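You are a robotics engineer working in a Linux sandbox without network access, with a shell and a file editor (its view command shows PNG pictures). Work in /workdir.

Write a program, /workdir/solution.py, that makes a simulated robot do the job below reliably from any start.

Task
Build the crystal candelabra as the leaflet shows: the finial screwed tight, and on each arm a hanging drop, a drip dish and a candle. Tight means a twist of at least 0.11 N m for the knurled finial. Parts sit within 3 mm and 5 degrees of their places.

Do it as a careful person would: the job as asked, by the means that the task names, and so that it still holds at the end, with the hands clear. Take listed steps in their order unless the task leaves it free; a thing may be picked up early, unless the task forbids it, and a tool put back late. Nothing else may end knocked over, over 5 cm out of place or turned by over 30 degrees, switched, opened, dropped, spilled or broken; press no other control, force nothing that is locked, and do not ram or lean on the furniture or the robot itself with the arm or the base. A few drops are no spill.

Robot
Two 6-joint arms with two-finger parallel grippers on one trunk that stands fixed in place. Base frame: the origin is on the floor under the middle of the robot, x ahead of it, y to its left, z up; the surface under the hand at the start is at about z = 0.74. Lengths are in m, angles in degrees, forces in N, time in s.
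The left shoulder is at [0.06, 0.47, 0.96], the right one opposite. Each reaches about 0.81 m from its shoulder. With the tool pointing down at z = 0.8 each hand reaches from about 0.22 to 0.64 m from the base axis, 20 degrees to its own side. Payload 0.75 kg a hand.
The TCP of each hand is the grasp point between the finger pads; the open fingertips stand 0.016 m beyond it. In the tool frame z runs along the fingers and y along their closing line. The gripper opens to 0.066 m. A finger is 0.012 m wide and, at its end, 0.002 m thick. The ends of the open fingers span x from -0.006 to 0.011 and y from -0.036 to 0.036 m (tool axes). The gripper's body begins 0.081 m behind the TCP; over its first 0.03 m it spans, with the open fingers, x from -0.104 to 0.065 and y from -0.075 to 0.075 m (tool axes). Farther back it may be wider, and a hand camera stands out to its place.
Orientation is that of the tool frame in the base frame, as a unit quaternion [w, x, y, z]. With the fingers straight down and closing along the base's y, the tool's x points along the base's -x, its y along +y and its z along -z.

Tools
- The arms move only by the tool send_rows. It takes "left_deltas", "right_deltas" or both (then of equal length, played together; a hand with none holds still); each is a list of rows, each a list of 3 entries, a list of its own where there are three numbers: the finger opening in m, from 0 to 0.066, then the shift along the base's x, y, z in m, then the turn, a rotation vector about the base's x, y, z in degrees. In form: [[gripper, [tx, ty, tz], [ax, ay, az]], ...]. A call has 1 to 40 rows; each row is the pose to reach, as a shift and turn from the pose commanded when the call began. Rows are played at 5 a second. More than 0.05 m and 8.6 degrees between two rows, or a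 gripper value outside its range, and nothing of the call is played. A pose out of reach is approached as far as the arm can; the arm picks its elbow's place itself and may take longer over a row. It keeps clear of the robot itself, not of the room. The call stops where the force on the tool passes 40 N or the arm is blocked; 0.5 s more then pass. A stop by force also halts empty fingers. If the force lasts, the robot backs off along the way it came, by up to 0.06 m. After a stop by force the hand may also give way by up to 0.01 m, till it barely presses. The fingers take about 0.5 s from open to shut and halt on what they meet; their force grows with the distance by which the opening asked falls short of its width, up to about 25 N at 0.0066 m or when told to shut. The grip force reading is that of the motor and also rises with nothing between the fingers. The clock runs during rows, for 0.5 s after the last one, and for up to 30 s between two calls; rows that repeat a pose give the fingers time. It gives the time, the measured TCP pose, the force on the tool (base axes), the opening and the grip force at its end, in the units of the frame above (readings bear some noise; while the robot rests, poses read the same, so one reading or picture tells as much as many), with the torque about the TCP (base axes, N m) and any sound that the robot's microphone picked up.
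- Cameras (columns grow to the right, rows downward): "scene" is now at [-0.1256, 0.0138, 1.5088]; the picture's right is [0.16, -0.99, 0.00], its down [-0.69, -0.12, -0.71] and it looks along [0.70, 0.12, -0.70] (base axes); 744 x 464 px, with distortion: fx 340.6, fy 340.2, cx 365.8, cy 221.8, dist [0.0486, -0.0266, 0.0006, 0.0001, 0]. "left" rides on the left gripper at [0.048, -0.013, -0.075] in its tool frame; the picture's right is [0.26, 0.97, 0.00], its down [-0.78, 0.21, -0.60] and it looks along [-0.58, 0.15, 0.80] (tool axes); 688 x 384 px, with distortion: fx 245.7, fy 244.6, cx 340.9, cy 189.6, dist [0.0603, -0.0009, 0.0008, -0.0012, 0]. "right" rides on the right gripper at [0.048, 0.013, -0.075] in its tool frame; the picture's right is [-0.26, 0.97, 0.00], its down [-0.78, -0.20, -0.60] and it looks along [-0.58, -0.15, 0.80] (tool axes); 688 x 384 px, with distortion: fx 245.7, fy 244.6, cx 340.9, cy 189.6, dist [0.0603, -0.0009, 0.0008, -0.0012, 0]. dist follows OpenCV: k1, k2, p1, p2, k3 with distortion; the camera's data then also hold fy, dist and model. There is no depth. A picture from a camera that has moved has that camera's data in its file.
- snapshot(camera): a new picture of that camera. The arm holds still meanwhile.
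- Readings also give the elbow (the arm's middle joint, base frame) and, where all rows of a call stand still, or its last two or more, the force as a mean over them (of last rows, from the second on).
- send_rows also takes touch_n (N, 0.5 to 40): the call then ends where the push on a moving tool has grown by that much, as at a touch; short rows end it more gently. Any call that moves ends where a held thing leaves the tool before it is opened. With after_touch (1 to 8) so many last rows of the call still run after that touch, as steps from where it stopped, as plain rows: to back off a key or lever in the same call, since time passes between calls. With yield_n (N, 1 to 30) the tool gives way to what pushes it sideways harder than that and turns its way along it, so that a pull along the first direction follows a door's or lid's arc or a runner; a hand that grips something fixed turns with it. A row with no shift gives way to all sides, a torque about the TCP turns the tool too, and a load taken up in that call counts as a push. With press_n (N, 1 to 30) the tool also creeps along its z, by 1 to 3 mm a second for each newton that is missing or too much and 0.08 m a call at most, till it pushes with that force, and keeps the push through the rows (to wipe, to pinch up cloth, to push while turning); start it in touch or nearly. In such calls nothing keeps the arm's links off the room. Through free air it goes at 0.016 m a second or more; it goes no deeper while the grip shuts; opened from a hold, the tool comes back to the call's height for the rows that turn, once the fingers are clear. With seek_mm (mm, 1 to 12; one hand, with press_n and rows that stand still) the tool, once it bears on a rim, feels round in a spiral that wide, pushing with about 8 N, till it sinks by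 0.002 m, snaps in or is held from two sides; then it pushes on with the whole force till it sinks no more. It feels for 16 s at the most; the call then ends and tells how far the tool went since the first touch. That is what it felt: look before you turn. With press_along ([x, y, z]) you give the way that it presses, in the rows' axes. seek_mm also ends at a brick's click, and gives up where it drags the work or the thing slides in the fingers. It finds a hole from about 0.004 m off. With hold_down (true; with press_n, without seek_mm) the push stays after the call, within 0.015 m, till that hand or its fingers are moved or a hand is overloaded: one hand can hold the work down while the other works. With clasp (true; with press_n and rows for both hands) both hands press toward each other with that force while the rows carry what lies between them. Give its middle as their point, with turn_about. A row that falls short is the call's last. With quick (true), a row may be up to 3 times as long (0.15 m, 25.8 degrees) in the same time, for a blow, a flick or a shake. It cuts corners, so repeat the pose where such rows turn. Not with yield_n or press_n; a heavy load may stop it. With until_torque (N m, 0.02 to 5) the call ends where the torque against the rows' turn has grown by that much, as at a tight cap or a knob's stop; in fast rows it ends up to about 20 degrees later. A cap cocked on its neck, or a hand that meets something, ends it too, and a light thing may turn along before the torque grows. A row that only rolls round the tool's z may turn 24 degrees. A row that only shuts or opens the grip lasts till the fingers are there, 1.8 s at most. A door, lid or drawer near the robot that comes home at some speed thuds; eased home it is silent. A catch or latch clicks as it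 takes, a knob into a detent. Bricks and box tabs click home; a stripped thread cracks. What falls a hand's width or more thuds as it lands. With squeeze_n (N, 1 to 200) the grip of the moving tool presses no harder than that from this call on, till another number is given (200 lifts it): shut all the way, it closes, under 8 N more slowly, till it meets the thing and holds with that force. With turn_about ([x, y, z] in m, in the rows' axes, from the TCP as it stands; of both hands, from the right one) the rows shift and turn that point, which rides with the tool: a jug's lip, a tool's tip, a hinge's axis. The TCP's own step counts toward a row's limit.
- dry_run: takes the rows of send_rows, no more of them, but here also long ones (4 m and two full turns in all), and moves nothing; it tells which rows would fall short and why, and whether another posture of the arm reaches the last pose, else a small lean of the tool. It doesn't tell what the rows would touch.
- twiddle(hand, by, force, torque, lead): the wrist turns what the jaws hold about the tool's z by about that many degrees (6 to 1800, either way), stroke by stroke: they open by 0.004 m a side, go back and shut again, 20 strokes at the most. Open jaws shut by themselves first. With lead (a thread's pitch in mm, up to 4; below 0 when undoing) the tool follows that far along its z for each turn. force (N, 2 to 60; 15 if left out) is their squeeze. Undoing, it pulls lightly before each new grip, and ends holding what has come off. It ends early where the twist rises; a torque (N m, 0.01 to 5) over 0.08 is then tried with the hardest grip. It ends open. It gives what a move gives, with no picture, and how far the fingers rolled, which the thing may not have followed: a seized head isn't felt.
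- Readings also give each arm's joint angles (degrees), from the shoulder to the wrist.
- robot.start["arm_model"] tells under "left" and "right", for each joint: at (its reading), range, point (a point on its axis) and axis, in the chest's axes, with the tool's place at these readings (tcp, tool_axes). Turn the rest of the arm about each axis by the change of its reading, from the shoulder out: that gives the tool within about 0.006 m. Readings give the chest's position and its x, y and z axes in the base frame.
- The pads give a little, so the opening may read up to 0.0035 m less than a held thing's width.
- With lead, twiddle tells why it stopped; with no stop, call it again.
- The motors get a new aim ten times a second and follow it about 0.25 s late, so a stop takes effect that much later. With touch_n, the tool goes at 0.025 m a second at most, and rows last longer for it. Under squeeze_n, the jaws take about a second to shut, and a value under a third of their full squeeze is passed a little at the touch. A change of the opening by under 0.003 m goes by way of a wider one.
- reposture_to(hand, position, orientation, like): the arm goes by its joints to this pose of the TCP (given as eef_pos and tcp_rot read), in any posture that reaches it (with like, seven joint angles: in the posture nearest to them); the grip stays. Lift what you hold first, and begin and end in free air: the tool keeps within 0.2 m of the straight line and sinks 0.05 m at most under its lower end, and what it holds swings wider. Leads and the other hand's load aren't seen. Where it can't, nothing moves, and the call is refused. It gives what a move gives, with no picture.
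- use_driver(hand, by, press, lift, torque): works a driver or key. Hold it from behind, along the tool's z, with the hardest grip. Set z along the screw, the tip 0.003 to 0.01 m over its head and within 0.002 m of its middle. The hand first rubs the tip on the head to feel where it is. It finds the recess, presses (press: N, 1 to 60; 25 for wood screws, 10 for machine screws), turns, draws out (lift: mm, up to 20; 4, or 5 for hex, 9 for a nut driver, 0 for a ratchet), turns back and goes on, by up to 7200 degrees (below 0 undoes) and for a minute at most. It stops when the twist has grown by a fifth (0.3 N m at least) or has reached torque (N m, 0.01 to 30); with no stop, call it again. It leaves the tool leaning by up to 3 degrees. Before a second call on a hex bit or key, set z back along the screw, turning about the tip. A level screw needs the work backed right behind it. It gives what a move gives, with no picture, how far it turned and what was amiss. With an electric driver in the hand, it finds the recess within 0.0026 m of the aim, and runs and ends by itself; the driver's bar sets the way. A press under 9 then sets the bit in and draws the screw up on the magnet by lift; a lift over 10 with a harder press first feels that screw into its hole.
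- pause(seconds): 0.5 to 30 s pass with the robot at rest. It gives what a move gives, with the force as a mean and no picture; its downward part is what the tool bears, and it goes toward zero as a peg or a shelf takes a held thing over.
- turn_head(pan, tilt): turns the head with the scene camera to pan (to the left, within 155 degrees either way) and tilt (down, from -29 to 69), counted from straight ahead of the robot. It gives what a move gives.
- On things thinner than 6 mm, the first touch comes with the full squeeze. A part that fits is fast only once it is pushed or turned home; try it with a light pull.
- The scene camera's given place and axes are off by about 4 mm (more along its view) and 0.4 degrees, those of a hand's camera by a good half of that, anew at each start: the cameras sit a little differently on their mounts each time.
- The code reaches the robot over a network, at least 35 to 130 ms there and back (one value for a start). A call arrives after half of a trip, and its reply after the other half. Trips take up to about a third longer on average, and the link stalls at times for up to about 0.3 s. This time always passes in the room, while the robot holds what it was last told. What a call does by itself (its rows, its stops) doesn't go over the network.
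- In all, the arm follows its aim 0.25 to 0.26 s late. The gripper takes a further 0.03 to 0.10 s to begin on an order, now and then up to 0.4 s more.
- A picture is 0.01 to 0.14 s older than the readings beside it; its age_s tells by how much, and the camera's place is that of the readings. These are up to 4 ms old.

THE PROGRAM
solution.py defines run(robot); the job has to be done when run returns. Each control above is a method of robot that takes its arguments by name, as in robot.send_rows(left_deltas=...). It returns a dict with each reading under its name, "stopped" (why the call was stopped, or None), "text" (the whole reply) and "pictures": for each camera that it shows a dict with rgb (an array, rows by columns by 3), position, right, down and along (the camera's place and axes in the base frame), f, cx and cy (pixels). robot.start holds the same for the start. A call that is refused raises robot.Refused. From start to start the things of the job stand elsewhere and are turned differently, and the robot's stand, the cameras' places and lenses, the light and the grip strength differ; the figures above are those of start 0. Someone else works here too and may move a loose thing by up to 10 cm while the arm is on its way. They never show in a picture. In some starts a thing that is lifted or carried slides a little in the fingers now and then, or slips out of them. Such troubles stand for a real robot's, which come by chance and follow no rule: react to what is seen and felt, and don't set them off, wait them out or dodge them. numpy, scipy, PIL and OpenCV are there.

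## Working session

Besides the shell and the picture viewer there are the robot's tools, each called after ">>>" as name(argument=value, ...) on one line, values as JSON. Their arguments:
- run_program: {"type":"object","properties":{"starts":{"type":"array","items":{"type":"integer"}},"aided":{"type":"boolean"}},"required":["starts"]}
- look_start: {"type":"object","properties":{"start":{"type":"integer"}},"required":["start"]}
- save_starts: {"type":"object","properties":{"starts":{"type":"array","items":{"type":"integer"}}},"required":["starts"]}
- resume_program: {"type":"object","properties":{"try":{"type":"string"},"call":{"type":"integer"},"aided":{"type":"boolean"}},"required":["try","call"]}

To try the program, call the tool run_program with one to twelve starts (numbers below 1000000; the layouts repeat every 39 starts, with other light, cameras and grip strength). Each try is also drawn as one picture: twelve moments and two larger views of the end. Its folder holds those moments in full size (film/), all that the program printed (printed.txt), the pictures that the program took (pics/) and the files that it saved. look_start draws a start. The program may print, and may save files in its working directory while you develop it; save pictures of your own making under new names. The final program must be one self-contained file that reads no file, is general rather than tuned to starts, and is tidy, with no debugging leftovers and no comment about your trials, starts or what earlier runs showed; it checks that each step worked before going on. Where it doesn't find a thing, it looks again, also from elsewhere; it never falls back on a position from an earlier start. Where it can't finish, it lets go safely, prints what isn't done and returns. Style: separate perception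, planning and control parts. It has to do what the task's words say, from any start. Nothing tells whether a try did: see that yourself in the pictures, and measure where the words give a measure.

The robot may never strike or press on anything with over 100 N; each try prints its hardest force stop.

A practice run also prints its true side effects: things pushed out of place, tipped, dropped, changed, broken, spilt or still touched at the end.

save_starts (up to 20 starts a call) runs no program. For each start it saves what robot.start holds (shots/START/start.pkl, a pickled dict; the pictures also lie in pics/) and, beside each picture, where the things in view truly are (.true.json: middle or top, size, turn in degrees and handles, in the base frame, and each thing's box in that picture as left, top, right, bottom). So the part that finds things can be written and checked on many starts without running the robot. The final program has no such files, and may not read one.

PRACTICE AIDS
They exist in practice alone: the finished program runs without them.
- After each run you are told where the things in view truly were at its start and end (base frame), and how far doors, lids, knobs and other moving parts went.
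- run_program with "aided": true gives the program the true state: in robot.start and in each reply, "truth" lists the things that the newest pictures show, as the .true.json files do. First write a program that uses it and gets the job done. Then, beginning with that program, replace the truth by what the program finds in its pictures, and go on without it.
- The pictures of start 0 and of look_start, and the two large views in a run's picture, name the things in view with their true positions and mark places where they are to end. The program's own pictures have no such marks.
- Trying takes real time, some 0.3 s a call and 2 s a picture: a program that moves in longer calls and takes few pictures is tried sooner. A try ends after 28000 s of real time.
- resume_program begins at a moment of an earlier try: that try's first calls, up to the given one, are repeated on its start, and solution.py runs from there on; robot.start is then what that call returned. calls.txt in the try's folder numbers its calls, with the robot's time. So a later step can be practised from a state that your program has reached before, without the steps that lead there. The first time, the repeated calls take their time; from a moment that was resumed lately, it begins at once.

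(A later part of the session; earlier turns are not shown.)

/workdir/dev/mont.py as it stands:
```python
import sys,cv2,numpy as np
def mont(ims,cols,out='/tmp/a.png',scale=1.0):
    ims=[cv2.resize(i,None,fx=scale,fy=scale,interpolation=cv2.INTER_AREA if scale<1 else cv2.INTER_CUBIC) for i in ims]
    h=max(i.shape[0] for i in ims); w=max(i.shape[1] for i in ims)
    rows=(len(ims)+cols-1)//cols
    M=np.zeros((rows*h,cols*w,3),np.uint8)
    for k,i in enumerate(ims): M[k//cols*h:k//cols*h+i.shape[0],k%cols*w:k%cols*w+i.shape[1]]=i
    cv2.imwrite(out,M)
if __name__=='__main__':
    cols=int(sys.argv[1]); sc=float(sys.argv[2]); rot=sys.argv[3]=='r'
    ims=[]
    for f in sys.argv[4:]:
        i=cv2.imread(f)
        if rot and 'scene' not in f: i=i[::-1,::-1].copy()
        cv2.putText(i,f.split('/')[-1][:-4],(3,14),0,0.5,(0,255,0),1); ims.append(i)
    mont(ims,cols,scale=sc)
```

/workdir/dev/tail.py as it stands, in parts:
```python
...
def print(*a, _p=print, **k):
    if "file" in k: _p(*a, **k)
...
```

>>> run_program(starts=[1092,1093,1100,1102,1103,1110,1111,1113,1115,1116])

```text
start 1092: the program ran to its end; ended at 1717 s after 718 calls; force stops 0; side effects: none; picture: runs/032_start1092/film.png
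truly, at the start (base frame, m): candelabra stand middle [0.368, -0.024, 0.857], turned 82.0 degrees; scroll arm middle [0.3, 0.235, 0.804], turned -84.0 degrees; crystal drop middle [0.274, -0.226, 0.794], turned -90.0 degrees; pink drip dish middle [0.457, -0.478, 0.747], turned 10.0 degrees; cream candle middle [0.485, -0.225, 0.815], turned -90.0 degrees; scroll arm middle [0.407, 0.421, 0.759], turned -167.0 degrees; crystal drop middle [0.276, -0.306, 0.794], turned -90.0 degrees; pink drip dish middle [0.534, -0.093, 0.747], turned -167.0 degrees; cream candle middle [0.485, -0.305, 0.815], turned -90.0 degrees; scroll arm middle [0.401, 0.273, 0.77], turned -134.0 degrees; crystal drop middle [0.276, -0.386, 0.794], turned -90.0 degrees; pink drip dish middle [0.549, -0.424, 0.755], turned -41.0 degrees; cream candle middle [0.485, -0.385, 0.815], turned -90.0 degrees; pink glass column middle [0.564, 0.353, 0.792], turned -92.0 degrees; knurled finial middle [0.304, 0.501, 0.765], turned -176.0 degrees; candle board middle [0.385, -0.305, 0.764], turned -90.0 degrees
truly, at the end (base frame, m): candelabra stand middle [0.375, -0.045, 0.857], turned 82.0 degrees; scroll arm middle [0.283, -0.032, 0.875], turned 172.0 degrees; crystal drop middle [0.226, -0.023, 0.846], turned 12.0 degrees; pink drip dish middle [0.414, -0.145, 0.896], turned -161.0 degrees; cream candle middle [0.442, 0.042, 0.953], turned -88.0 degrees; scroll arm middle [0.432, 0.028, 0.875], turned 52.0 degrees; crystal drop middle [0.431, -0.184, 0.847], turned 137.0 degrees; pink drip dish middle [0.441, 0.04, 0.896], turned 139.0 degrees; cream candle middle [0.415, -0.148, 0.953], turned -134.0 degrees; scroll arm middle [0.409, -0.131, 0.875], turned -68.0 degrees; crystal drop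 middle [0.466, 0.073, 0.846], turned -165.0 degrees; pink drip dish middle [0.268, -0.03, 0.896], turned 55.0 degrees; cream candle middle [0.265, -0.029, 0.953], turned -46.0 degrees; pink glass column middle [0.375, -0.044, 0.91], turned -99.0 degrees; knurled finial middle [0.375, -0.045, 0.988], turned -21.0 degrees; candle board middle [0.385, -0.305, 0.764], turned -90.0 degrees
The candelabra is built.

start 1093: the program ran to its end; ended at 1816 s after 735 calls; force stops 0; side effects: none; picture: runs/032_start1093/film.png
truly, at the start (base frame, m): candelabra stand middle [0.493, 0.16, 0.857], turned 178.0 degrees; scroll arm middle [0.338, 0.338, 0.804], turned -90.0 degrees; crystal drop middle [0.315, -0.157, 0.794], turned -92.0 degrees; pink drip dish middle [0.614, -0.349, 0.747], turned -38.0 degrees; cream candle middle [0.525, -0.164, 0.815], turned -92.0 degrees; scroll arm middle [0.414, 0.31, 0.77], turned -55.0 degrees; crystal drop middle [0.313, -0.237, 0.794], turned -92.0 degrees; pink drip dish middle [0.421, -0.437, 0.747], turned -48.0 degrees; cream candle middle [0.522, -0.244, 0.815], turned -92.0 degrees; scroll arm middle [0.538, 0.34, 0.804], turned -90.0 degrees; crystal drop middle [0.31, -0.317, 0.794], turned -92.0 degrees; pink drip dish middle [0.306, -0.392, 0.747], turned 156.0 degrees; cream candle middle [0.519, -0.324, 0.815], turned -92.0 degrees; pink glass column middle [0.651, 0.364, 0.756], turned -84.0 degrees; knurled finial middle [0.471, 0.533, 0.765], turned 104.0 degrees; candle board middle [0.422, -0.241, 0.764], turned -92.0 degrees
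truly, at the end (base frame, m): candelabra stand middle [0.493, 0.16, 0.857], turned 178.0 degrees; scroll arm middle [0.575, 0.203, 0.875], turned 28.0 degrees; crystal drop middle [0.487, 0.01, 0.846], turned 3.0 degrees; pink drip dish middle [0.402, 0.216, 0.896], turned 145.0 degrees; cream candle middle [0.489, 0.05, 0.953], turned -50.0 degrees; scroll arm middle [0.414, 0.208, 0.876], turned 148.0 degrees; crystal drop middle [0.367, 0.239, 0.847], turned -6.0 degrees; pink drip dish middle [0.489, 0.053, 0.896], turned 114.0 degrees; cream candle middle [0.591, 0.212, 0.953], turned 132.0 degrees; scroll arm middle [0.49, 0.067, 0.875], turned -92.0 degrees; crystal drop middle [0.626, 0.229, 0.846], turned -177.0 degrees; pink drip dish middle [0.588, 0.21, 0.896], turned 125.0 degrees; cream candle middle [0.399, 0.216, 0.953], turned 16.0 degrees; pink glass column middle [0.493, 0.16, 0.91], turned -21.0 degrees; knurled finial middle [0.493, 0.16, 0.988], turned 168.0 degrees; arm board middle [0.437, 0.376, 0.764], turned -90.0 degrees
Trying again, as the right arm stopped: stopped in row 12 (right hand): the held thing left the tool; the commanded pose is now the measured one.
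Trying again, as the drop has left the fingers.
Trying again, as the right arm cannot reach along the line.
The candelabra is built.

start 1100: the program ran to its end; ended at 2009 s after 839 calls; force stops 0; side effects: none; picture: runs/032_start1100/film.png
truly, at the start (base frame, m): candelabra stand middle [0.494, -0.008, 0.857], turned -72.0 degrees; scroll arm middle [0.396, 0.335, 0.804], turned -90.0 degrees; crystal drop middle [0.372, -0.204, 0.794], turned -94.0 degrees; pink drip dish middle [0.513, -0.168, 0.759], turned -143.0 degrees; cream candle middle [0.582, -0.219, 0.815], turned -94.0 degrees; scroll arm middle [0.464, 0.31, 0.77], turned -49.0 degrees; crystal drop middle [0.368, -0.284, 0.794], turned -94.0 degrees; pink drip dish middle [0.482, -0.387, 0.761], turned 96.0 degrees; cream candle middle [0.576, -0.299, 0.815], turned -94.0 degrees; scroll arm middle [0.669, 0.418, 0.76], turned 107.0 degrees; crystal drop middle [0.362, -0.364, 0.794], turned -94.0 degrees; pink drip dish middle [0.491, -0.489, 0.747], turned -8.0 degrees; cream candle middle [0.571, -0.379, 0.815], turned -94.0 degrees; pink glass column middle [0.344, 0.157, 0.792], turned 76.0 degrees; knurled finial middle [0.468, 0.426, 0.779], turned 96.0 degrees; candle board middle [0.477, -0.291, 0.764], turned -94.0 degrees
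truly, at the end (base frame, m): candelabra stand middle [0.429, 0.134, 0.857], turned -71.0 degrees; scroll arm middle [0.516, 0.165, 0.876], turned 19.0 degrees; crystal drop middle [0.401, -0.014, 0.846], turned 127.0 degrees; pink drip dish middle [0.409, 0.028, 0.896], turned -90.0 degrees; cream candle middle [0.408, 0.025, 0.953], turned 35.0 degrees; scroll arm middle [0.359, 0.194, 0.875], turned 139.0 degrees; crystal drop middle [0.316, 0.231, 0.846], turned -9.0 degrees; pink drip dish middle [0.348, 0.204, 0.896], turned 51.0 degrees; cream candle middle [0.346, 0.205, 0.953], turned -29.0 degrees; scroll arm middle [0.412, 0.043, 0.875], turned -101.0 degrees; pink drip dish middle [0.531, 0.17, 0.896], turned -166.0 degrees; cream candle middle [0.532, 0.172, 0.953], turned 94.0 degrees; pink glass column middle [0.429, 0.134, 0.91], turned 62.0 degrees; knurled finial middle [0.429, 0.133, 0.988], turned -69.0 degrees; arm board middle [0.497, 0.373, 0.764], turned -90.0 degrees
Trying again, as the dish is no longer where it was.
The candelabra is built.

start 1102: the program ran to its end; ended at 1726 s after 716 calls; force stops 0; side effects: none; picture: runs/032_start1102/film.png
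truly, at the start (base frame, m): candelabra stand middle [0.39, 0.085, 0.857], turned -169.0 degrees; scroll arm middle [0.345, 0.301, 0.804], turned -85.0 degrees; crystal drop middle [0.324, -0.176, 0.794], turned -90.0 degrees; pink drip dish middle [0.372, -0.076, 0.747], turned -103.0 degrees; cream candle middle [0.535, -0.175, 0.815], turned -90.0 degrees; scroll arm middle [0.463, 0.402, 0.769], turned 111.0 degrees; crystal drop middle [0.326, -0.256, 0.794], turned -90.0 degrees; pink drip dish middle [0.409, -0.422, 0.747], turned -41.0 degrees; cream candle middle [0.535, -0.255, 0.815], turned -90.0 degrees; scroll arm middle [0.545, 0.317, 0.804], turned -85.0 degrees; crystal drop middle [0.326, -0.336, 0.794], turned -90.0 degrees; pink drip dish middle [0.45, -0.317, 0.761], turned 73.0 degrees; cream candle middle [0.535, -0.335, 0.815], turned -90.0 degrees; pink glass column middle [0.448, 0.549, 0.792], turned 159.0 degrees; knurled finial middle [0.323, 0.499, 0.753], turned 177.0 degrees; candle board middle [0.435, -0.255, 0.764], turned -90.0 degrees
truly, at the end (base frame, m): candelabra stand middle [0.39, 0.085, 0.857], turned -169.0 degrees; scroll arm middle [0.408, -0.006, 0.875], turned -79.0 degrees; crystal drop middle [0.418, -0.062, 0.846], turned 144.0 degrees; pink drip dish middle [0.471, 0.155, 0.896], turned -180.0 degrees; cream candle middle [0.411, -0.023, 0.953], turned -55.0 degrees; scroll arm middle [0.46, 0.146, 0.876], turned 41.0 degrees; crystal drop middle [0.248, 0.134, 0.846], turned 170.0 degrees; pink drip dish middle [0.41, -0.02, 0.896], turned 154.0 degrees; cream candle middle [0.472, 0.158, 0.953], turned 117.0 degrees; scroll arm middle [0.303, 0.115, 0.875], turned 161.0 degrees; crystal drop middle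 [0.503, 0.183, 0.847], turned 51.0 degrees; pink drip dish middle [0.289, 0.12, 0.896], turned 155.0 degrees; cream candle middle [0.286, 0.12, 0.953], turned -93.0 degrees; pink glass column middle [0.39, 0.085, 0.91], turned 100.0 degrees; knurled finial middle [0.39, 0.085, 0.988], turned -15.0 degrees; arm board middle [0.442, 0.346, 0.764], turned -86.0 degrees
The candelabra is built.

start 1103: the program ran to its end; ended at 1628 s after 707 calls; force stops 0; side effects: none; picture: runs/032_start1103/film.png
truly, at the start (base frame, m): candelabra stand middle [0.49, 0.038, 0.857], turned -75.0 degrees; scroll arm middle [0.308, 0.262, 0.804], turned -89.0 degrees; crystal drop middle [0.324, -0.226, 0.794], turned -90.0 degrees; pink drip dish middle [0.556, -0.13, 0.747], turned 47.0 degrees; cream candle middle [0.535, -0.225, 0.815], turned -90.0 degrees; scroll arm middle [0.408, 0.263, 0.804], turned -89.0 degrees; crystal drop middle [0.326, -0.306, 0.794], turned -90.0 degrees; pink drip dish middle [0.456, -0.309, 0.761], turned -90.0 degrees; cream candle middle [0.535, -0.305, 0.815], turned -90.0 degrees; scroll arm middle [0.508, 0.265, 0.804], turned -89.0 degrees; crystal drop middle [0.326, -0.386, 0.794], turned -90.0 degrees; pink drip dish middle [0.569, -0.47, 0.747], turned -53.0 degrees; cream candle middle [0.535, -0.385, 0.815], turned -90.0 degrees; pink glass column middle [0.395, 0.505, 0.792], turned 52.0 degrees; knurled finial middle [0.538, 0.486, 0.765], turned -41.0 degrees; candle board middle [0.435, -0.305, 0.764], turned -90.0 degrees
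truly, at the end (base frame, m): candelabra stand middle [0.374, 0.064, 0.857], turned -80.0 degrees; scroll arm middle [0.314, 0.134, 0.876], turned 130.0 degrees; crystal drop middle [0.323, -0.077, 0.846], turned 38.0 degrees; pink drip dish middle [0.303, 0.145, 0.896], turned 86.0 degrees; cream candle middle [0.336, -0.04, 0.953], turned -23.0 degrees; scroll arm middle [0.465, 0.079, 0.876], turned 10.0 degrees; crystal drop middle [0.277, 0.179, 0.847], turned 14.0 degrees; pink drip dish middle [0.336, -0.038, 0.896], turned 12.0 degrees; cream candle middle [0.302, 0.147, 0.953], turned -1.0 degrees; scroll arm middle [0.342, -0.023, 0.875], turned -110.0 degrees; crystal drop middle [0.521, 0.09, 0.847], turned 124.0 degrees; pink drip dish middle [0.481, 0.082, 0.896], turned -101.0 degrees; cream candle middle [0.482, 0.08, 0.953], turned 40.0 degrees; pink glass column middle [0.373, 0.064, 0.91], turned 50.0 degrees; knurled finial middle [0.374, 0.064, 0.988], turned -31.0 degrees; arm board middle [0.408, 0.301, 0.764], turned -89.0 degrees
The candelabra is built.

start 1110: the program ran to its end; ended at 1824 s after 765 calls; force stops 0; side effects: none; picture: runs/032_start1110/film.png
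truly, at the start (base frame, m): candelabra stand middle [0.414, -0.077, 0.857], turned -5.0 degrees; scroll arm middle [0.394, 0.321, 0.793], turned 111.0 degrees; crystal drop middle [0.382, -0.256, 0.794], turned -84.0 degrees; pink drip dish middle [0.459, 0.057, 0.747], turned 176.0 degrees; cream candle middle [0.591, -0.234, 0.815], turned -84.0 degrees; scroll arm middle [0.484, 0.3, 0.804], turned -94.0 degrees; crystal drop middle [0.391, -0.335, 0.794], turned -84.0 degrees; pink drip dish middle [0.459, -0.24, 0.761], turned -154.0 degrees; cream candle middle [0.599, -0.314, 0.815], turned -84.0 degrees; scroll arm middle [0.584, 0.293, 0.804], turned -94.0 degrees; crystal drop middle [0.399, -0.415, 0.794], turned -84.0 degrees; pink drip dish middle [0.461, -0.334, 0.761], turned 122.0 degrees; cream candle middle [0.607, -0.393, 0.815], turned -84.0 degrees; pink glass column middle [0.416, 0.151, 0.792], turned -138.0 degrees; knurled finial middle [0.495, 0.115, 0.765], turned -177.0 degrees; candle board middle [0.5, -0.324, 0.764], turned -84.0 degrees
truly, at the end (base frame, m): candelabra stand middle [0.414, -0.077, 0.857], turned -5.0 degrees; scroll arm middle [0.421, 0.015, 0.875], turned 85.0 degrees; crystal drop middle [0.279, -0.142, 0.847], turned 24.0 degrees; pink drip dish middle [0.422, 0.03, 0.896], turned 170.0 degrees; cream candle middle [0.315, -0.126, 0.953], turned -90.0 degrees; scroll arm middle [0.49, -0.13, 0.875], turned -35.0 degrees; crystal drop middle [0.538, -0.162, 0.846], turned 118.0 degrees; pink drip dish middle [0.502, -0.138, 0.896], turned -174.0 degrees; cream candle middle [0.422, 0.032, 0.953], turned -138.0 degrees; scroll arm middle [0.33, -0.117, 0.875], turned -154.0 degrees; crystal drop middle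 [0.425, 0.072, 0.846], turned 42.0 degrees; pink drip dish middle [0.317, -0.125, 0.896], turned -33.0 degrees; cream candle middle [0.504, -0.14, 0.953], turned -152.0 degrees; pink glass column middle [0.414, -0.076, 0.91], turned 117.0 degrees; knurled finial middle [0.414, -0.077, 0.988], turned 62.0 degrees; arm board middle [0.487, 0.337, 0.764], turned -94.0 degrees
The candelabra is built.

start 1111: the program ran to its end; ended at 1953 s after 807 calls; force stops 0; side effects: none; picture: runs/032_start1111/film.png
truly, at the start (base frame, m): candelabra stand middle [0.356, -0.03, 0.857], turned 17.0 degrees; scroll arm middle [0.289, 0.318, 0.804], turned -85.0 degrees; crystal drop middle [0.275, -0.214, 0.794], turned -90.0 degrees; pink drip dish middle [0.527, -0.098, 0.747], turned -81.0 degrees; cream candle middle [0.485, -0.212, 0.815], turned -90.0 degrees; scroll arm middle [0.389, 0.326, 0.804], turned -85.0 degrees; crystal drop middle [0.276, -0.294, 0.794], turned -90.0 degrees; pink drip dish middle [0.298, -0.461, 0.747], turned 5.0 degrees; cream candle middle [0.486, -0.292, 0.815], turned -90.0 degrees; scroll arm middle [0.489, 0.334, 0.804], turned -85.0 degrees; crystal drop middle [0.277, -0.374, 0.794], turned -90.0 degrees; pink drip dish middle [0.578, -0.337, 0.747], turned -17.0 degrees; cream candle middle [0.486, -0.372, 0.815], turned -90.0 degrees; pink glass column middle [0.429, 0.508, 0.792], turned 100.0 degrees; knurled finial middle [0.251, 0.455, 0.779], turned -94.0 degrees; candle board middle [0.386, -0.293, 0.764], turned -90.0 degrees
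truly, at the end (base frame, m): candelabra stand middle [0.356, -0.031, 0.857], turned 17.0 degrees; scroll arm middle [0.294, -0.099, 0.875], turned -133.0 degrees; crystal drop middle [0.255, -0.141, 0.846], turned 170.0 degrees; pink drip dish middle [0.324, 0.072, 0.896], turned -173.0 degrees; cream candle middle [0.281, -0.112, 0.953], turned 62.0 degrees; scroll arm middle [0.447, -0.051, 0.875], turned -13.0 degrees; crystal drop middle [0.502, -0.063, 0.846], turned 103.0 degrees; pink drip dish middle [0.462, -0.054, 0.896], turned -95.0 degrees; cream candle middle [0.464, -0.055, 0.953], turned -21.0 degrees; scroll arm middle [0.329, 0.058, 0.875], turned 107.0 degrees; crystal drop middle [0.311, 0.113, 0.846], turned 115.0 degrees; pink drip dish middle [0.283, -0.11, 0.896], turned 68.0 degrees; cream candle middle [0.323, 0.074, 0.953], turned 7.0 degrees; pink glass column middle [0.357, -0.03, 0.91], turned -10.0 degrees; knurled finial middle [0.356, -0.031, 0.988], turned -43.0 degrees; arm board middle [0.386, 0.363, 0.764], turned -85.0 degrees
Trying again, as the dish is no longer where it was.
The candelabra is built.

start 1113: the program ran to its end; ended at 1696 s after 713 calls; force stops 0; side effects: none; picture: runs/032_start1113/film.png
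truly, at the start (base frame, m): candelabra stand middle [0.394, 0.028, 0.857], turned 66.0 degrees; scroll arm middle [0.351, 0.342, 0.804], turned -86.0 degrees; crystal drop middle [0.323, -0.169, 0.794], turned -88.0 degrees; pink drip dish middle [0.413, -0.22, 0.761], turned -18.0 degrees; cream candle middle [0.534, -0.162, 0.815], turned -88.0 degrees; scroll arm middle [0.45, 0.35, 0.804], turned -86.0 degrees; crystal drop middle [0.327, -0.249, 0.794], turned -88.0 degrees; pink drip dish middle [0.569, -0.09, 0.747], turned 112.0 degrees; cream candle middle [0.536, -0.242, 0.815], turned -88.0 degrees; scroll arm middle [0.56, 0.367, 0.776], turned -48.0 degrees; crystal drop middle [0.329, -0.329, 0.794], turned -88.0 degrees; pink drip dish middle [0.384, -0.425, 0.747], turned 95.0 degrees; cream candle middle [0.538, -0.322, 0.815], turned -88.0 degrees; pink glass column middle [0.348, 0.182, 0.792], turned -173.0 degrees; knurled finial middle [0.644, 0.46, 0.753], turned -82.0 degrees; candle board middle [0.436, -0.245, 0.764], turned -88.0 degrees
truly, at the end (base frame, m): candelabra stand middle [0.371, 0.07, 0.857], turned 67.0 degrees; scroll arm middle [0.445, 0.126, 0.875], turned 37.0 degrees; crystal drop middle [0.389, -0.078, 0.846], turned 146.0 degrees; pink drip dish middle [0.383, -0.037, 0.896], turned -130.0 degrees; cream candle middle [0.458, 0.138, 0.953], turned 93.0 degrees; scroll arm middle [0.286, 0.107, 0.875], turned 157.0 degrees; crystal drop middle [0.234, 0.13, 0.847], turned -41.0 degrees; pink drip dish middle [0.457, 0.136, 0.896], turned -154.0 degrees; cream candle middle [0.383, -0.039, 0.953], turned -23.0 degrees; scroll arm middle [0.381, -0.021, 0.875], turned -83.0 degrees; crystal drop middle [0.49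, 0.16, 0.847], turned -128.0 degrees; pink drip dish middle [0.271, 0.112, 0.896], turned -156.0 degrees; cream candle middle [0.269, 0.112, 0.953], turned 59.0 degrees; pink glass column middle [0.371, 0.071, 0.91], turned -179.0 degrees; knurled finial middle [0.371, 0.07, 0.988], turned 158.0 degrees; arm board middle [0.448, 0.387, 0.764], turned -86.0 degrees
The candelabra is built.

start 1115: the program ran to its end; ended at 1826 s after 768 calls; force stops 0; side effects: none; picture: runs/032_start1115/film.png
truly, at the start (base frame, m): candelabra stand middle [0.401, 0.051, 0.857], turned 76.0 degrees; scroll arm middle [0.353, 0.292, 0.804], turned -92.0 degrees; crystal drop middle [0.343, -0.208, 0.794], turned -100.0 degrees; pink drip dish middle [0.445, -0.146, 0.747], turned -70.0 degrees; cream candle middle [0.55, -0.244, 0.815], turned -100.0 degrees; scroll arm middle [0.453, 0.289, 0.804], turned -92.0 degrees; crystal drop middle [0.33, -0.287, 0.794], turned -100.0 degrees; pink drip dish middle [0.453, -0.24, 0.761], turned 175.0 degrees; cream candle middle [0.536, -0.323, 0.815], turned -100.0 degrees; scroll arm middle [0.542, 0.274, 0.77], turned -31.0 degrees; crystal drop middle [0.316, -0.366, 0.794], turned -100.0 degrees; pink drip dish middle [0.536, -0.477, 0.747], turned 2.0 degrees; cream candle middle [0.523, -0.401, 0.815], turned -100.0 degrees; pink glass column middle [0.562, 0.135, 0.792], turned -88.0 degrees; knurled finial middle [0.527, 0.438, 0.779], turned 2.0 degrees; candle board middle [0.438, -0.305, 0.764], turned -100.0 degrees
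truly, at the end (base frame, m): candelabra stand middle [0.386, 0.094, 0.857], turned 73.0 degrees; scroll arm middle [0.408, 0.004, 0.875], turned -77.0 degrees; crystal drop middle [0.421, -0.051, 0.846], turned 136.0 degrees; pink drip dish middle [0.283, 0.124, 0.896], turned -151.0 degrees; cream candle middle [0.411, -0.013, 0.953], turned -51.0 degrees; scroll arm middle [0.298, 0.12, 0.875], turned 163.0 degrees; crystal drop middle [0.243, 0.136, 0.846], turned -22.0 degrees; pink drip dish middle [0.411, -0.011, 0.896], turned -69.0 degrees; cream candle middle [0.28, 0.124, 0.953], turned 44.0 degrees; scroll arm middle [0.453, 0.158, 0.875], turned 44.0 degrees; crystal drop middle [0.494, 0.198, 0.847], turned -162.0 degrees; pink drip dish middle [0.465, 0.168, 0.896], turned 109.0 degrees; cream candle middle [0.465, 0.171, 0.953], turned 136.0 degrees; pink glass column middle [0.386, 0.095, 0.91], turned 158.0 degrees; knurled finial middle [0.386, 0.094, 0.988], turned 104.0 degrees; arm board middle [0.454, 0.326, 0.764], turned -92.0 degrees
Trying again, as the fingers missed the stand.
Trying again, as the dish is no longer where it was.
Trying again, as the dish is no longer where it was.
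Trying again, as the dish is no longer where it was.
The candelabra is built.

start 1116: the program ran to its end; ended at 1654 s after 689 calls; force stops 0; side effects: none; picture: runs/032_start1116/film.png
truly, at the start (base frame, m): candelabra stand middle [0.487, 0.024, 0.857], turned 74.0 degrees; scroll arm middle [0.349, 0.328, 0.793], turned 109.0 degrees; crystal drop middle [0.324, -0.176, 0.794], turned -90.0 degrees; pink drip dish middle [0.401, -0.129, 0.759], turned -151.0 degrees; cream candle middle [0.535, -0.175, 0.815], turned -90.0 degrees; scroll arm middle [0.429, 0.329, 0.804], turned -90.0 degrees; crystal drop middle [0.326, -0.256, 0.794], turned -90.0 degrees; pink drip dish middle [0.477, -0.282, 0.761], turned 15.0 degrees; cream candle middle [0.535, -0.255, 0.815], turned -90.0 degrees; scroll arm middle [0.536, 0.401, 0.788], turned 93.0 degrees; crystal drop middle [0.326, -0.336, 0.794], turned -90.0 degrees; pink drip dish middle [0.426, -0.432, 0.747], turned -75.0 degrees; cream candle middle [0.535, -0.335, 0.815], turned -90.0 degrees; pink glass column middle [0.6, 0.173, 0.792], turned 17.0 degrees; knurled finial middle [0.43, 0.439, 0.779], turned -12.0 degrees; candle board middle [0.435, -0.255, 0.764], turned -90.0 degrees
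truly, at the end (base frame, m): candelabra stand middle [0.416, 0.115, 0.857], turned 74.0 degrees; scroll arm middle [0.439, 0.025, 0.875], turned -76.0 degrees; crystal drop middle [0.452, -0.03, 0.846], turned -91.0 degrees; pink drip dish middle [0.442, 0.01, 0.896], turned -113.0 degrees; cream candle middle [0.442, 0.007, 0.953], turned -52.0 degrees; scroll arm middle [0.482, 0.18, 0.876], turned 44.0 degrees; crystal drop middle [0.272, 0.155, 0.847], turned -8.0 degrees; pink drip dish middle [0.313, 0.143, 0.896], turned 96.0 degrees; cream candle middle [0.31, 0.143, 0.953], turned -26.0 degrees; scroll arm middle [0.327, 0.14, 0.876], turned 164.0 degrees; crystal drop middle [0.524, 0.219, 0.847], turned 80.0 degrees; pink drip dish middle [0.493, 0.19, 0.896], turned -163.0 degrees; cream candle middle [0.494, 0.193, 0.953], turned 134.0 degrees; pink glass column middle [0.416, 0.115, 0.91], turned -75.0 degrees; knurled finial middle [0.416, 0.115, 0.988], turned 36.0 degrees; arm board middle [0.429, 0.365, 0.764], turned -90.0 degrees
The candelabra is built.
```

```bash
cd /workdir; cmp solution.py backup/solution_032.py && echo "solution = tested file"; cat dev/endchk.py; head -c 700 /tmp/e026; echo; ls runs/032_start1100; P=runs/032_start1100/pics; python dev/mont.py 3 0.9 r $(ls $P/*.png | tail -6)
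```

```text
solution = tested file
"""python dev/endchk.py FILE : lines 'start: stand x y | a x y z yaw | d x y z | i x y z | c x y z | o x y z | f x y z' in mm"""
import sys,numpy as np
worst={}
for line in open(sys.argv[1]):
    name,rest=line.split(':'); P=[p.split() for p in rest.split('|')]
    sx,sy,syaw=map(float,P[0]); S=np.array([sx,sy]); G={}
    for p in P[1:]: G.setdefault(p[0],[]).append(np.array(list(map(float,p[1:]))))
    out=[]
    ways=[np.radians(syaw-30+k*120) for k in range(3)]
    for k,(r,z) in dict(a=(92.5,875.3),d=(149.3,846.4),i=(107.3,896),c=(109.8,953),o=(0,910),f=(0,988)).items():
        e=[]
        for p in G[k]:
            v=p[:2]-S; w=max(ways,key=lambda w:v@[np.cos(w),np.sin(w)])
            if k in 'dic':   # relative to its own arm
                a=min(G['a'],key=lambda a:np.linalg.norm(a[:2]-p[:2])); w=np.radians(a[3])
            e.append([v@[np.cos(w),np.sin(w)]-r, v@[-np.sin(w),np.cos(w)], p[2]-z])
        e=np.array(e); n=np.linalg.norm(e,axis=1); worst[k]=max(worst.get(k,0),n.max())
        out.append(f"{k}{len(e)} {n.max():.1f}")
    yaw=max(min(abs((a[3]-np.degrees(w)+180)%360-180) for w in ways) for a in G['a'])
    print(name,*out,'armyaw %.0f'%yaw,sep='  ')
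print(worst)
1016: 366 200 -113|a 292 144 875 -143|d 347 348 847|i 280 135 896|c 468 157 953|a 452 164 875 -23|d 504 143 846|i 353 307 896|c 278 133 953|a 355 292 875 97|d 247 110 846|i 466 158 896|c 352 309 953|o 366 200 910|f 366 200 988
1018: 380 69 104|a 444 2 875 -46|d 235 33 846|i 411 173 896|c 274 42 953|a 291 47 875 -166|d 484 -38 847|i 455 -10 896|c 455 -12 953|a 406 158 875 74|d 422 212 847|i 275 43 896|c 411 175 953|o 380 69 910|f 380 69 988
1027: 359 61 134|a 448 35 875 -16|d 251 -44 846|i 463 31 896|c 280 -17 953|a 335 150 876 104|d 321 205 847|i 282 -16 896|c 465 30 953|a 293 -4 875 -136|d 502 19 846|i 331 165 896|c 329 166 953|o 359 61 910|f 359 61 988
1030: 420 182 172|a 506 217 875 22|d 
calls.txt
film
film.png
pics
printed.txt
solution.py
```

View /tmp/a.png

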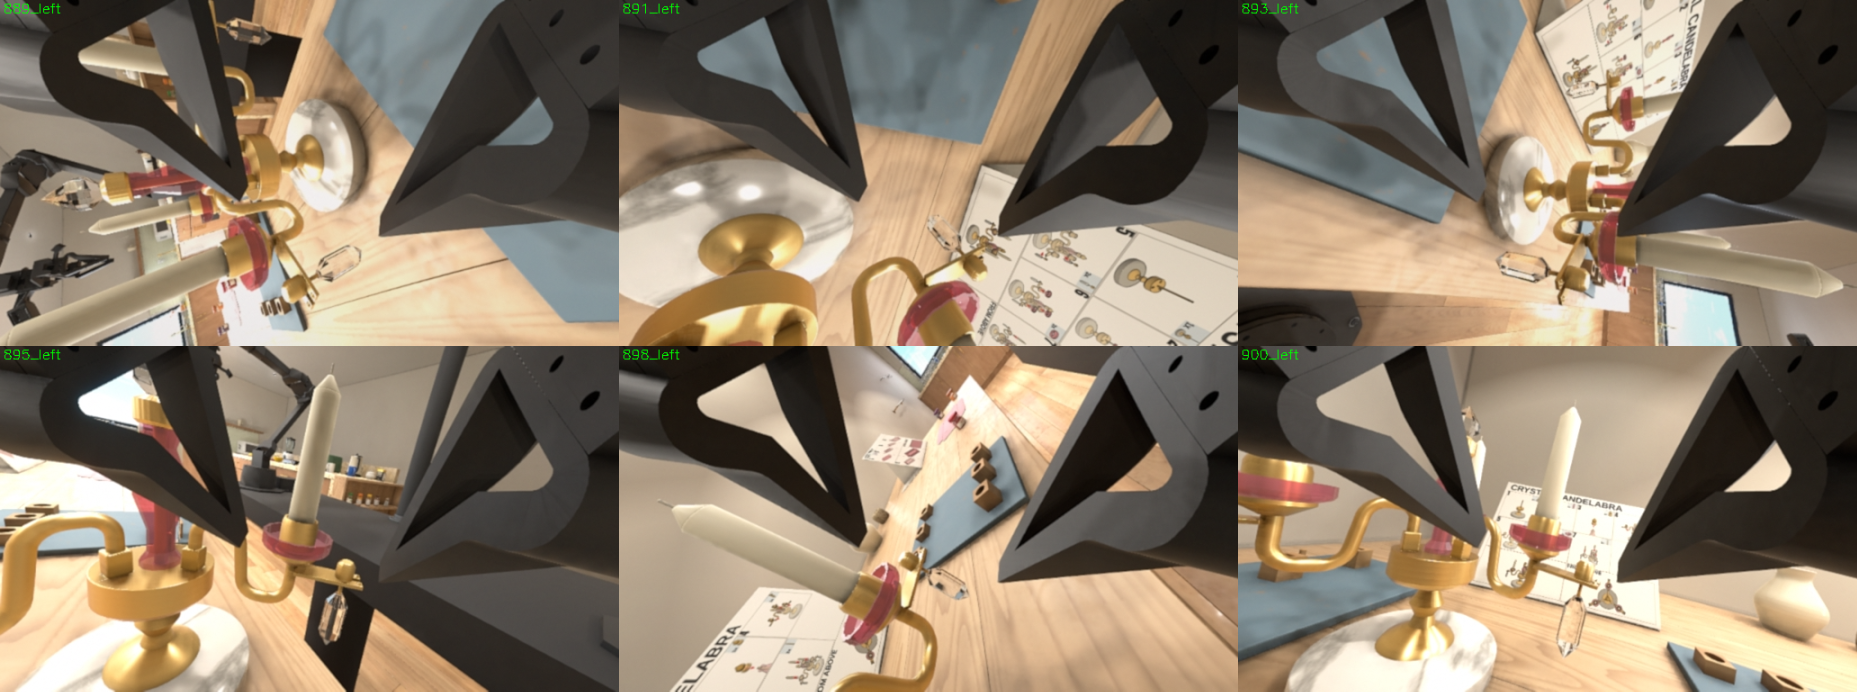

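```bash
cd /workdir; cat > /tmp/e032 <<'E'
1092: 375 -45 82|a 283 -32 875 172|d 226 -23 846|i 414 -145 896|c 442 42 953|a 432 28 875 52|d 431 -184 847|i 441 40 896|c 415 -148 953|a 409 -131 875 -68|d 466 73 846|i 268 -30 896|c 265 -29 953|o 375 -44 910|f 375 -45 988
1093: 493 160 178|a 575 203 875 28|d 487 10 846|i 402 216 896|c 489 50 953|a 414 208 876 148|d 367 239 847|i 489 53 896|c 591 212 953|a 490 67 875 -92|d 626 229 846|i 588 210 896|c 399 216 953|o 493 160 910|f 493 160 988
1100: 429 134 -71|a 516 165 876 19|d 401 -14 846|i 409 28 896|c 408 25 953|a 359 194 875 139|d 316 231 846|i 348 204 896|c 346 205 953|a 412 43 875 -101|i 531 170 896|c 532 172 953|o 429 134 910|f 429 133 988
1102: 390 85 -169|a 408 -6 875 -79|d 418 -62 846|i 471 155 896|c 411 -23 953|a 460 146 876 41|d 248 134 846|i 410 -20 896|c 472 158 953|a 303 115 875 161|d 503 183 847|i 289 120 896|c 286 120 953|o 390 85 910|f 390 85 988
1103: 374 64 -80|a 314 134 876 130|d 323 -77 846|i 303 145 896|c 336 -40 953|a 465 79 876 10|d 277 179 847|i 336 -38 896|c 302 147 953|a 342 -23 875 -110|d 521 90 847|i 481 82 896|c 482 80 953|o 373 64 910|f 374 64 988
1110: 414 -77 -5|a 421 15 875 85|d 279 -142 847|i 422 30 896|c 315 -126 953|a 490 -130 875 -35|d 538 -162 846|i 502 -138 896|c 422 32 953|a 330 -117 875 -154|d 425 72 846|i 317 -125 896|c 504 -140 953|o 414 -76 910|f 414 -77 988
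1111: 356 -31 17|a 294 -99 875 -133|d 255 -141 846|i 324 72 896|c 281 -112 953|a 447 -51 875 -13|d 502 -63 846|i 462 -54 896|c 464 -55 953|a 329 58 875 107|d 311 113 846|i 283 -110 896|c 323 74 953|o 357 -30 910|f 356 -31 988
1113: 371 70 67|a 445 126 875 37|d 389 -78 846|i 383 -37 896|c 458 138 953|a 286 107 875 157|d 234 130 847|i 457 136 896|c 383 -39 953|a 381 -21 875 -83|d 490 160 847|i 271 112 896|c 269 112 953|o 371 71 910|f 371 70 988
1115: 386 94 73|a 408 4 875 -77|d 421 -51 846|i 283 124 896|c 411 -13 953|a 298 120 875 163|d 243 136 846|i 411 -11 896|c 280 124 953|a 453 158 875 44|d 494 198 847|i 465 168 896|c 465 171 953|o 386 95 910|f 386 94 988
1116: 416 115 74|a 439 25 875 -76|d 452 -30 846|i 442 10 896|c 442 7 953|a 482 180 876 44|d 272 155 847|i 313 143 896|c 310 143 953|a 327 140 876 164|d 524 219 847|i 493 190 896|c 494 193 953|o 416 115 910|f 416 115 988
E
python dev/endchk.py /tmp/e032; grep -niE "truth|open\(|pickle|debug|TODO|trial|start [0-9]|run [0-9]" solution.py; sed -n 1,19p solution.py; P=runs/032_start1093; python - <<'E'
import re
for s in (1093,1115,1100,1111):
    print(s, open(f'/workdir/runs/032_start{s}/printed.txt').read().replace('\n',' | ')[:420])
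E
```

```text
1092  a3 0.8  d3 1.7  i3 1.3  c3 1.6  o1 1.0  f1 0.0  armyaw 0
1093  a3 1.4  d3 1.7  i3 0.9  c3 2.4  o1 0.0  f1 0.0  armyaw 0
1100  a3 1.2  d2 1.6  i3 1.2  c3 2.4  o1 0.0  f1 1.0  armyaw 0
1102  a3 0.8  d3 1.0  i3 0.6  c3 1.3  o1 0.0  f1 0.0  armyaw 0
1103  a3 1.3  d3 1.3  i3 2.4  c3 3.1  o1 1.0  f1 0.0  armyaw 0
1110  a3 1.1  d3 2.1  i3 1.4  c3 1.6  o1 1.0  f1 0.0  armyaw 1
1111  a3 1.2  d3 1.9  i3 1.8  c3 1.2  o1 1.4  f1 0.0  armyaw 0
1113  a3 1.5  d3 1.8  i3 1.5  c3 2.0  o1 1.0  f1 0.0  armyaw 0
1115  a3 1.2  d3 1.7  i3 1.9  c3 2.3  o1 1.0  f1 0.0  armyaw 1
1116  a3 1.2  d3 1.4  i3 1.6  c3 2.3  o1 0.0  f1 0.0  armyaw 0
{'a': np.float64(1.5385876051823384), 'd': np.float64(2.069168115923583), 'i': np.float64(2.3554552192999294), 'c': np.float64(3.0694048787244474), 'o': np.float64(1.4142135623730951), 'f': np.float64(1.0)}
"""Builds the crystal candelabra with two arms, three cameras and 3-D models of the parts.

The file has four parts: shared geometry, perception, planning and control, and ends with the job itself.
Lengths are in metres and angles in degrees, except in the part drawings, which are in millimetres.
"""
import itertools
from collections import Counter
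from contextlib import suppress
from dataclasses import dataclass, field, replace
from functools import cache, cached_property

import cv2
import numpy as np
from scipy import ndimage
from scipy.linalg import block_diag
from scipy.sparse.csgraph import dijkstra
from scipy.spatial.transform import Rotation

cv2.setNumThreads(1)
1093 Trying again, as the right arm stopped: stopped in row 12 (right hand): the held thing left the tool; the commanded pose is now the measured one. | Trying again, as the drop has left the fingers. | Trying again, as the right arm cannot reach along the line. | The candelabra is built. | 
1115 Trying again, as the fingers missed the stand. | Trying again, as the dish is no longer where it was. | Trying again, as the dish is no longer where it was. | Trying again, as the dish is no longer where it was. | The candelabra is built. | 
1100 Trying again, as the dish is no longer where it was. | The candelabra is built. | 
1111 Trying again, as the dish is no longer where it was. | The candelabra is built. | 
```

View /workdir/runs/032_start1115/film.png

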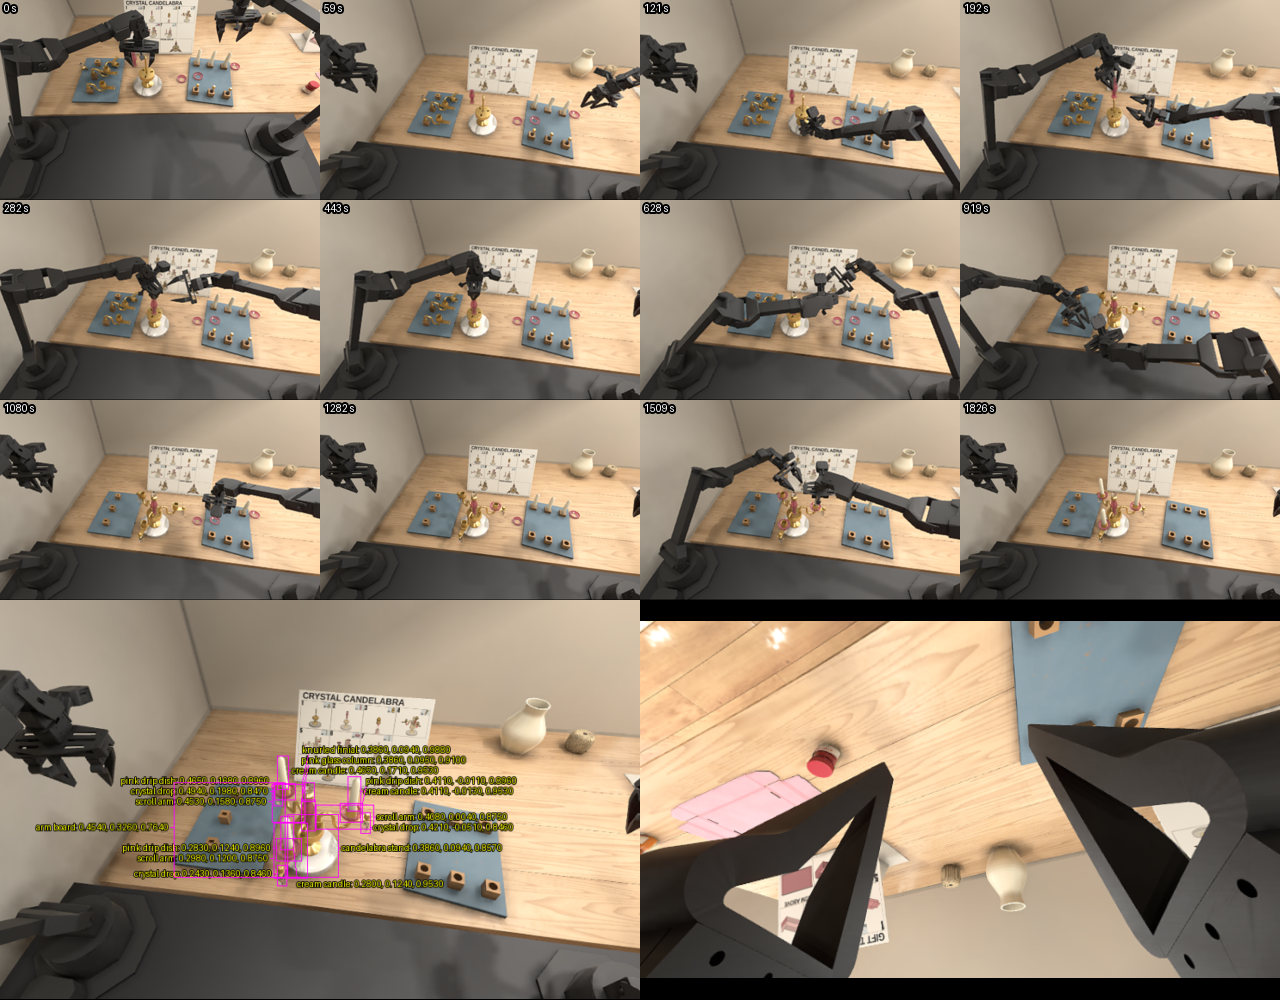

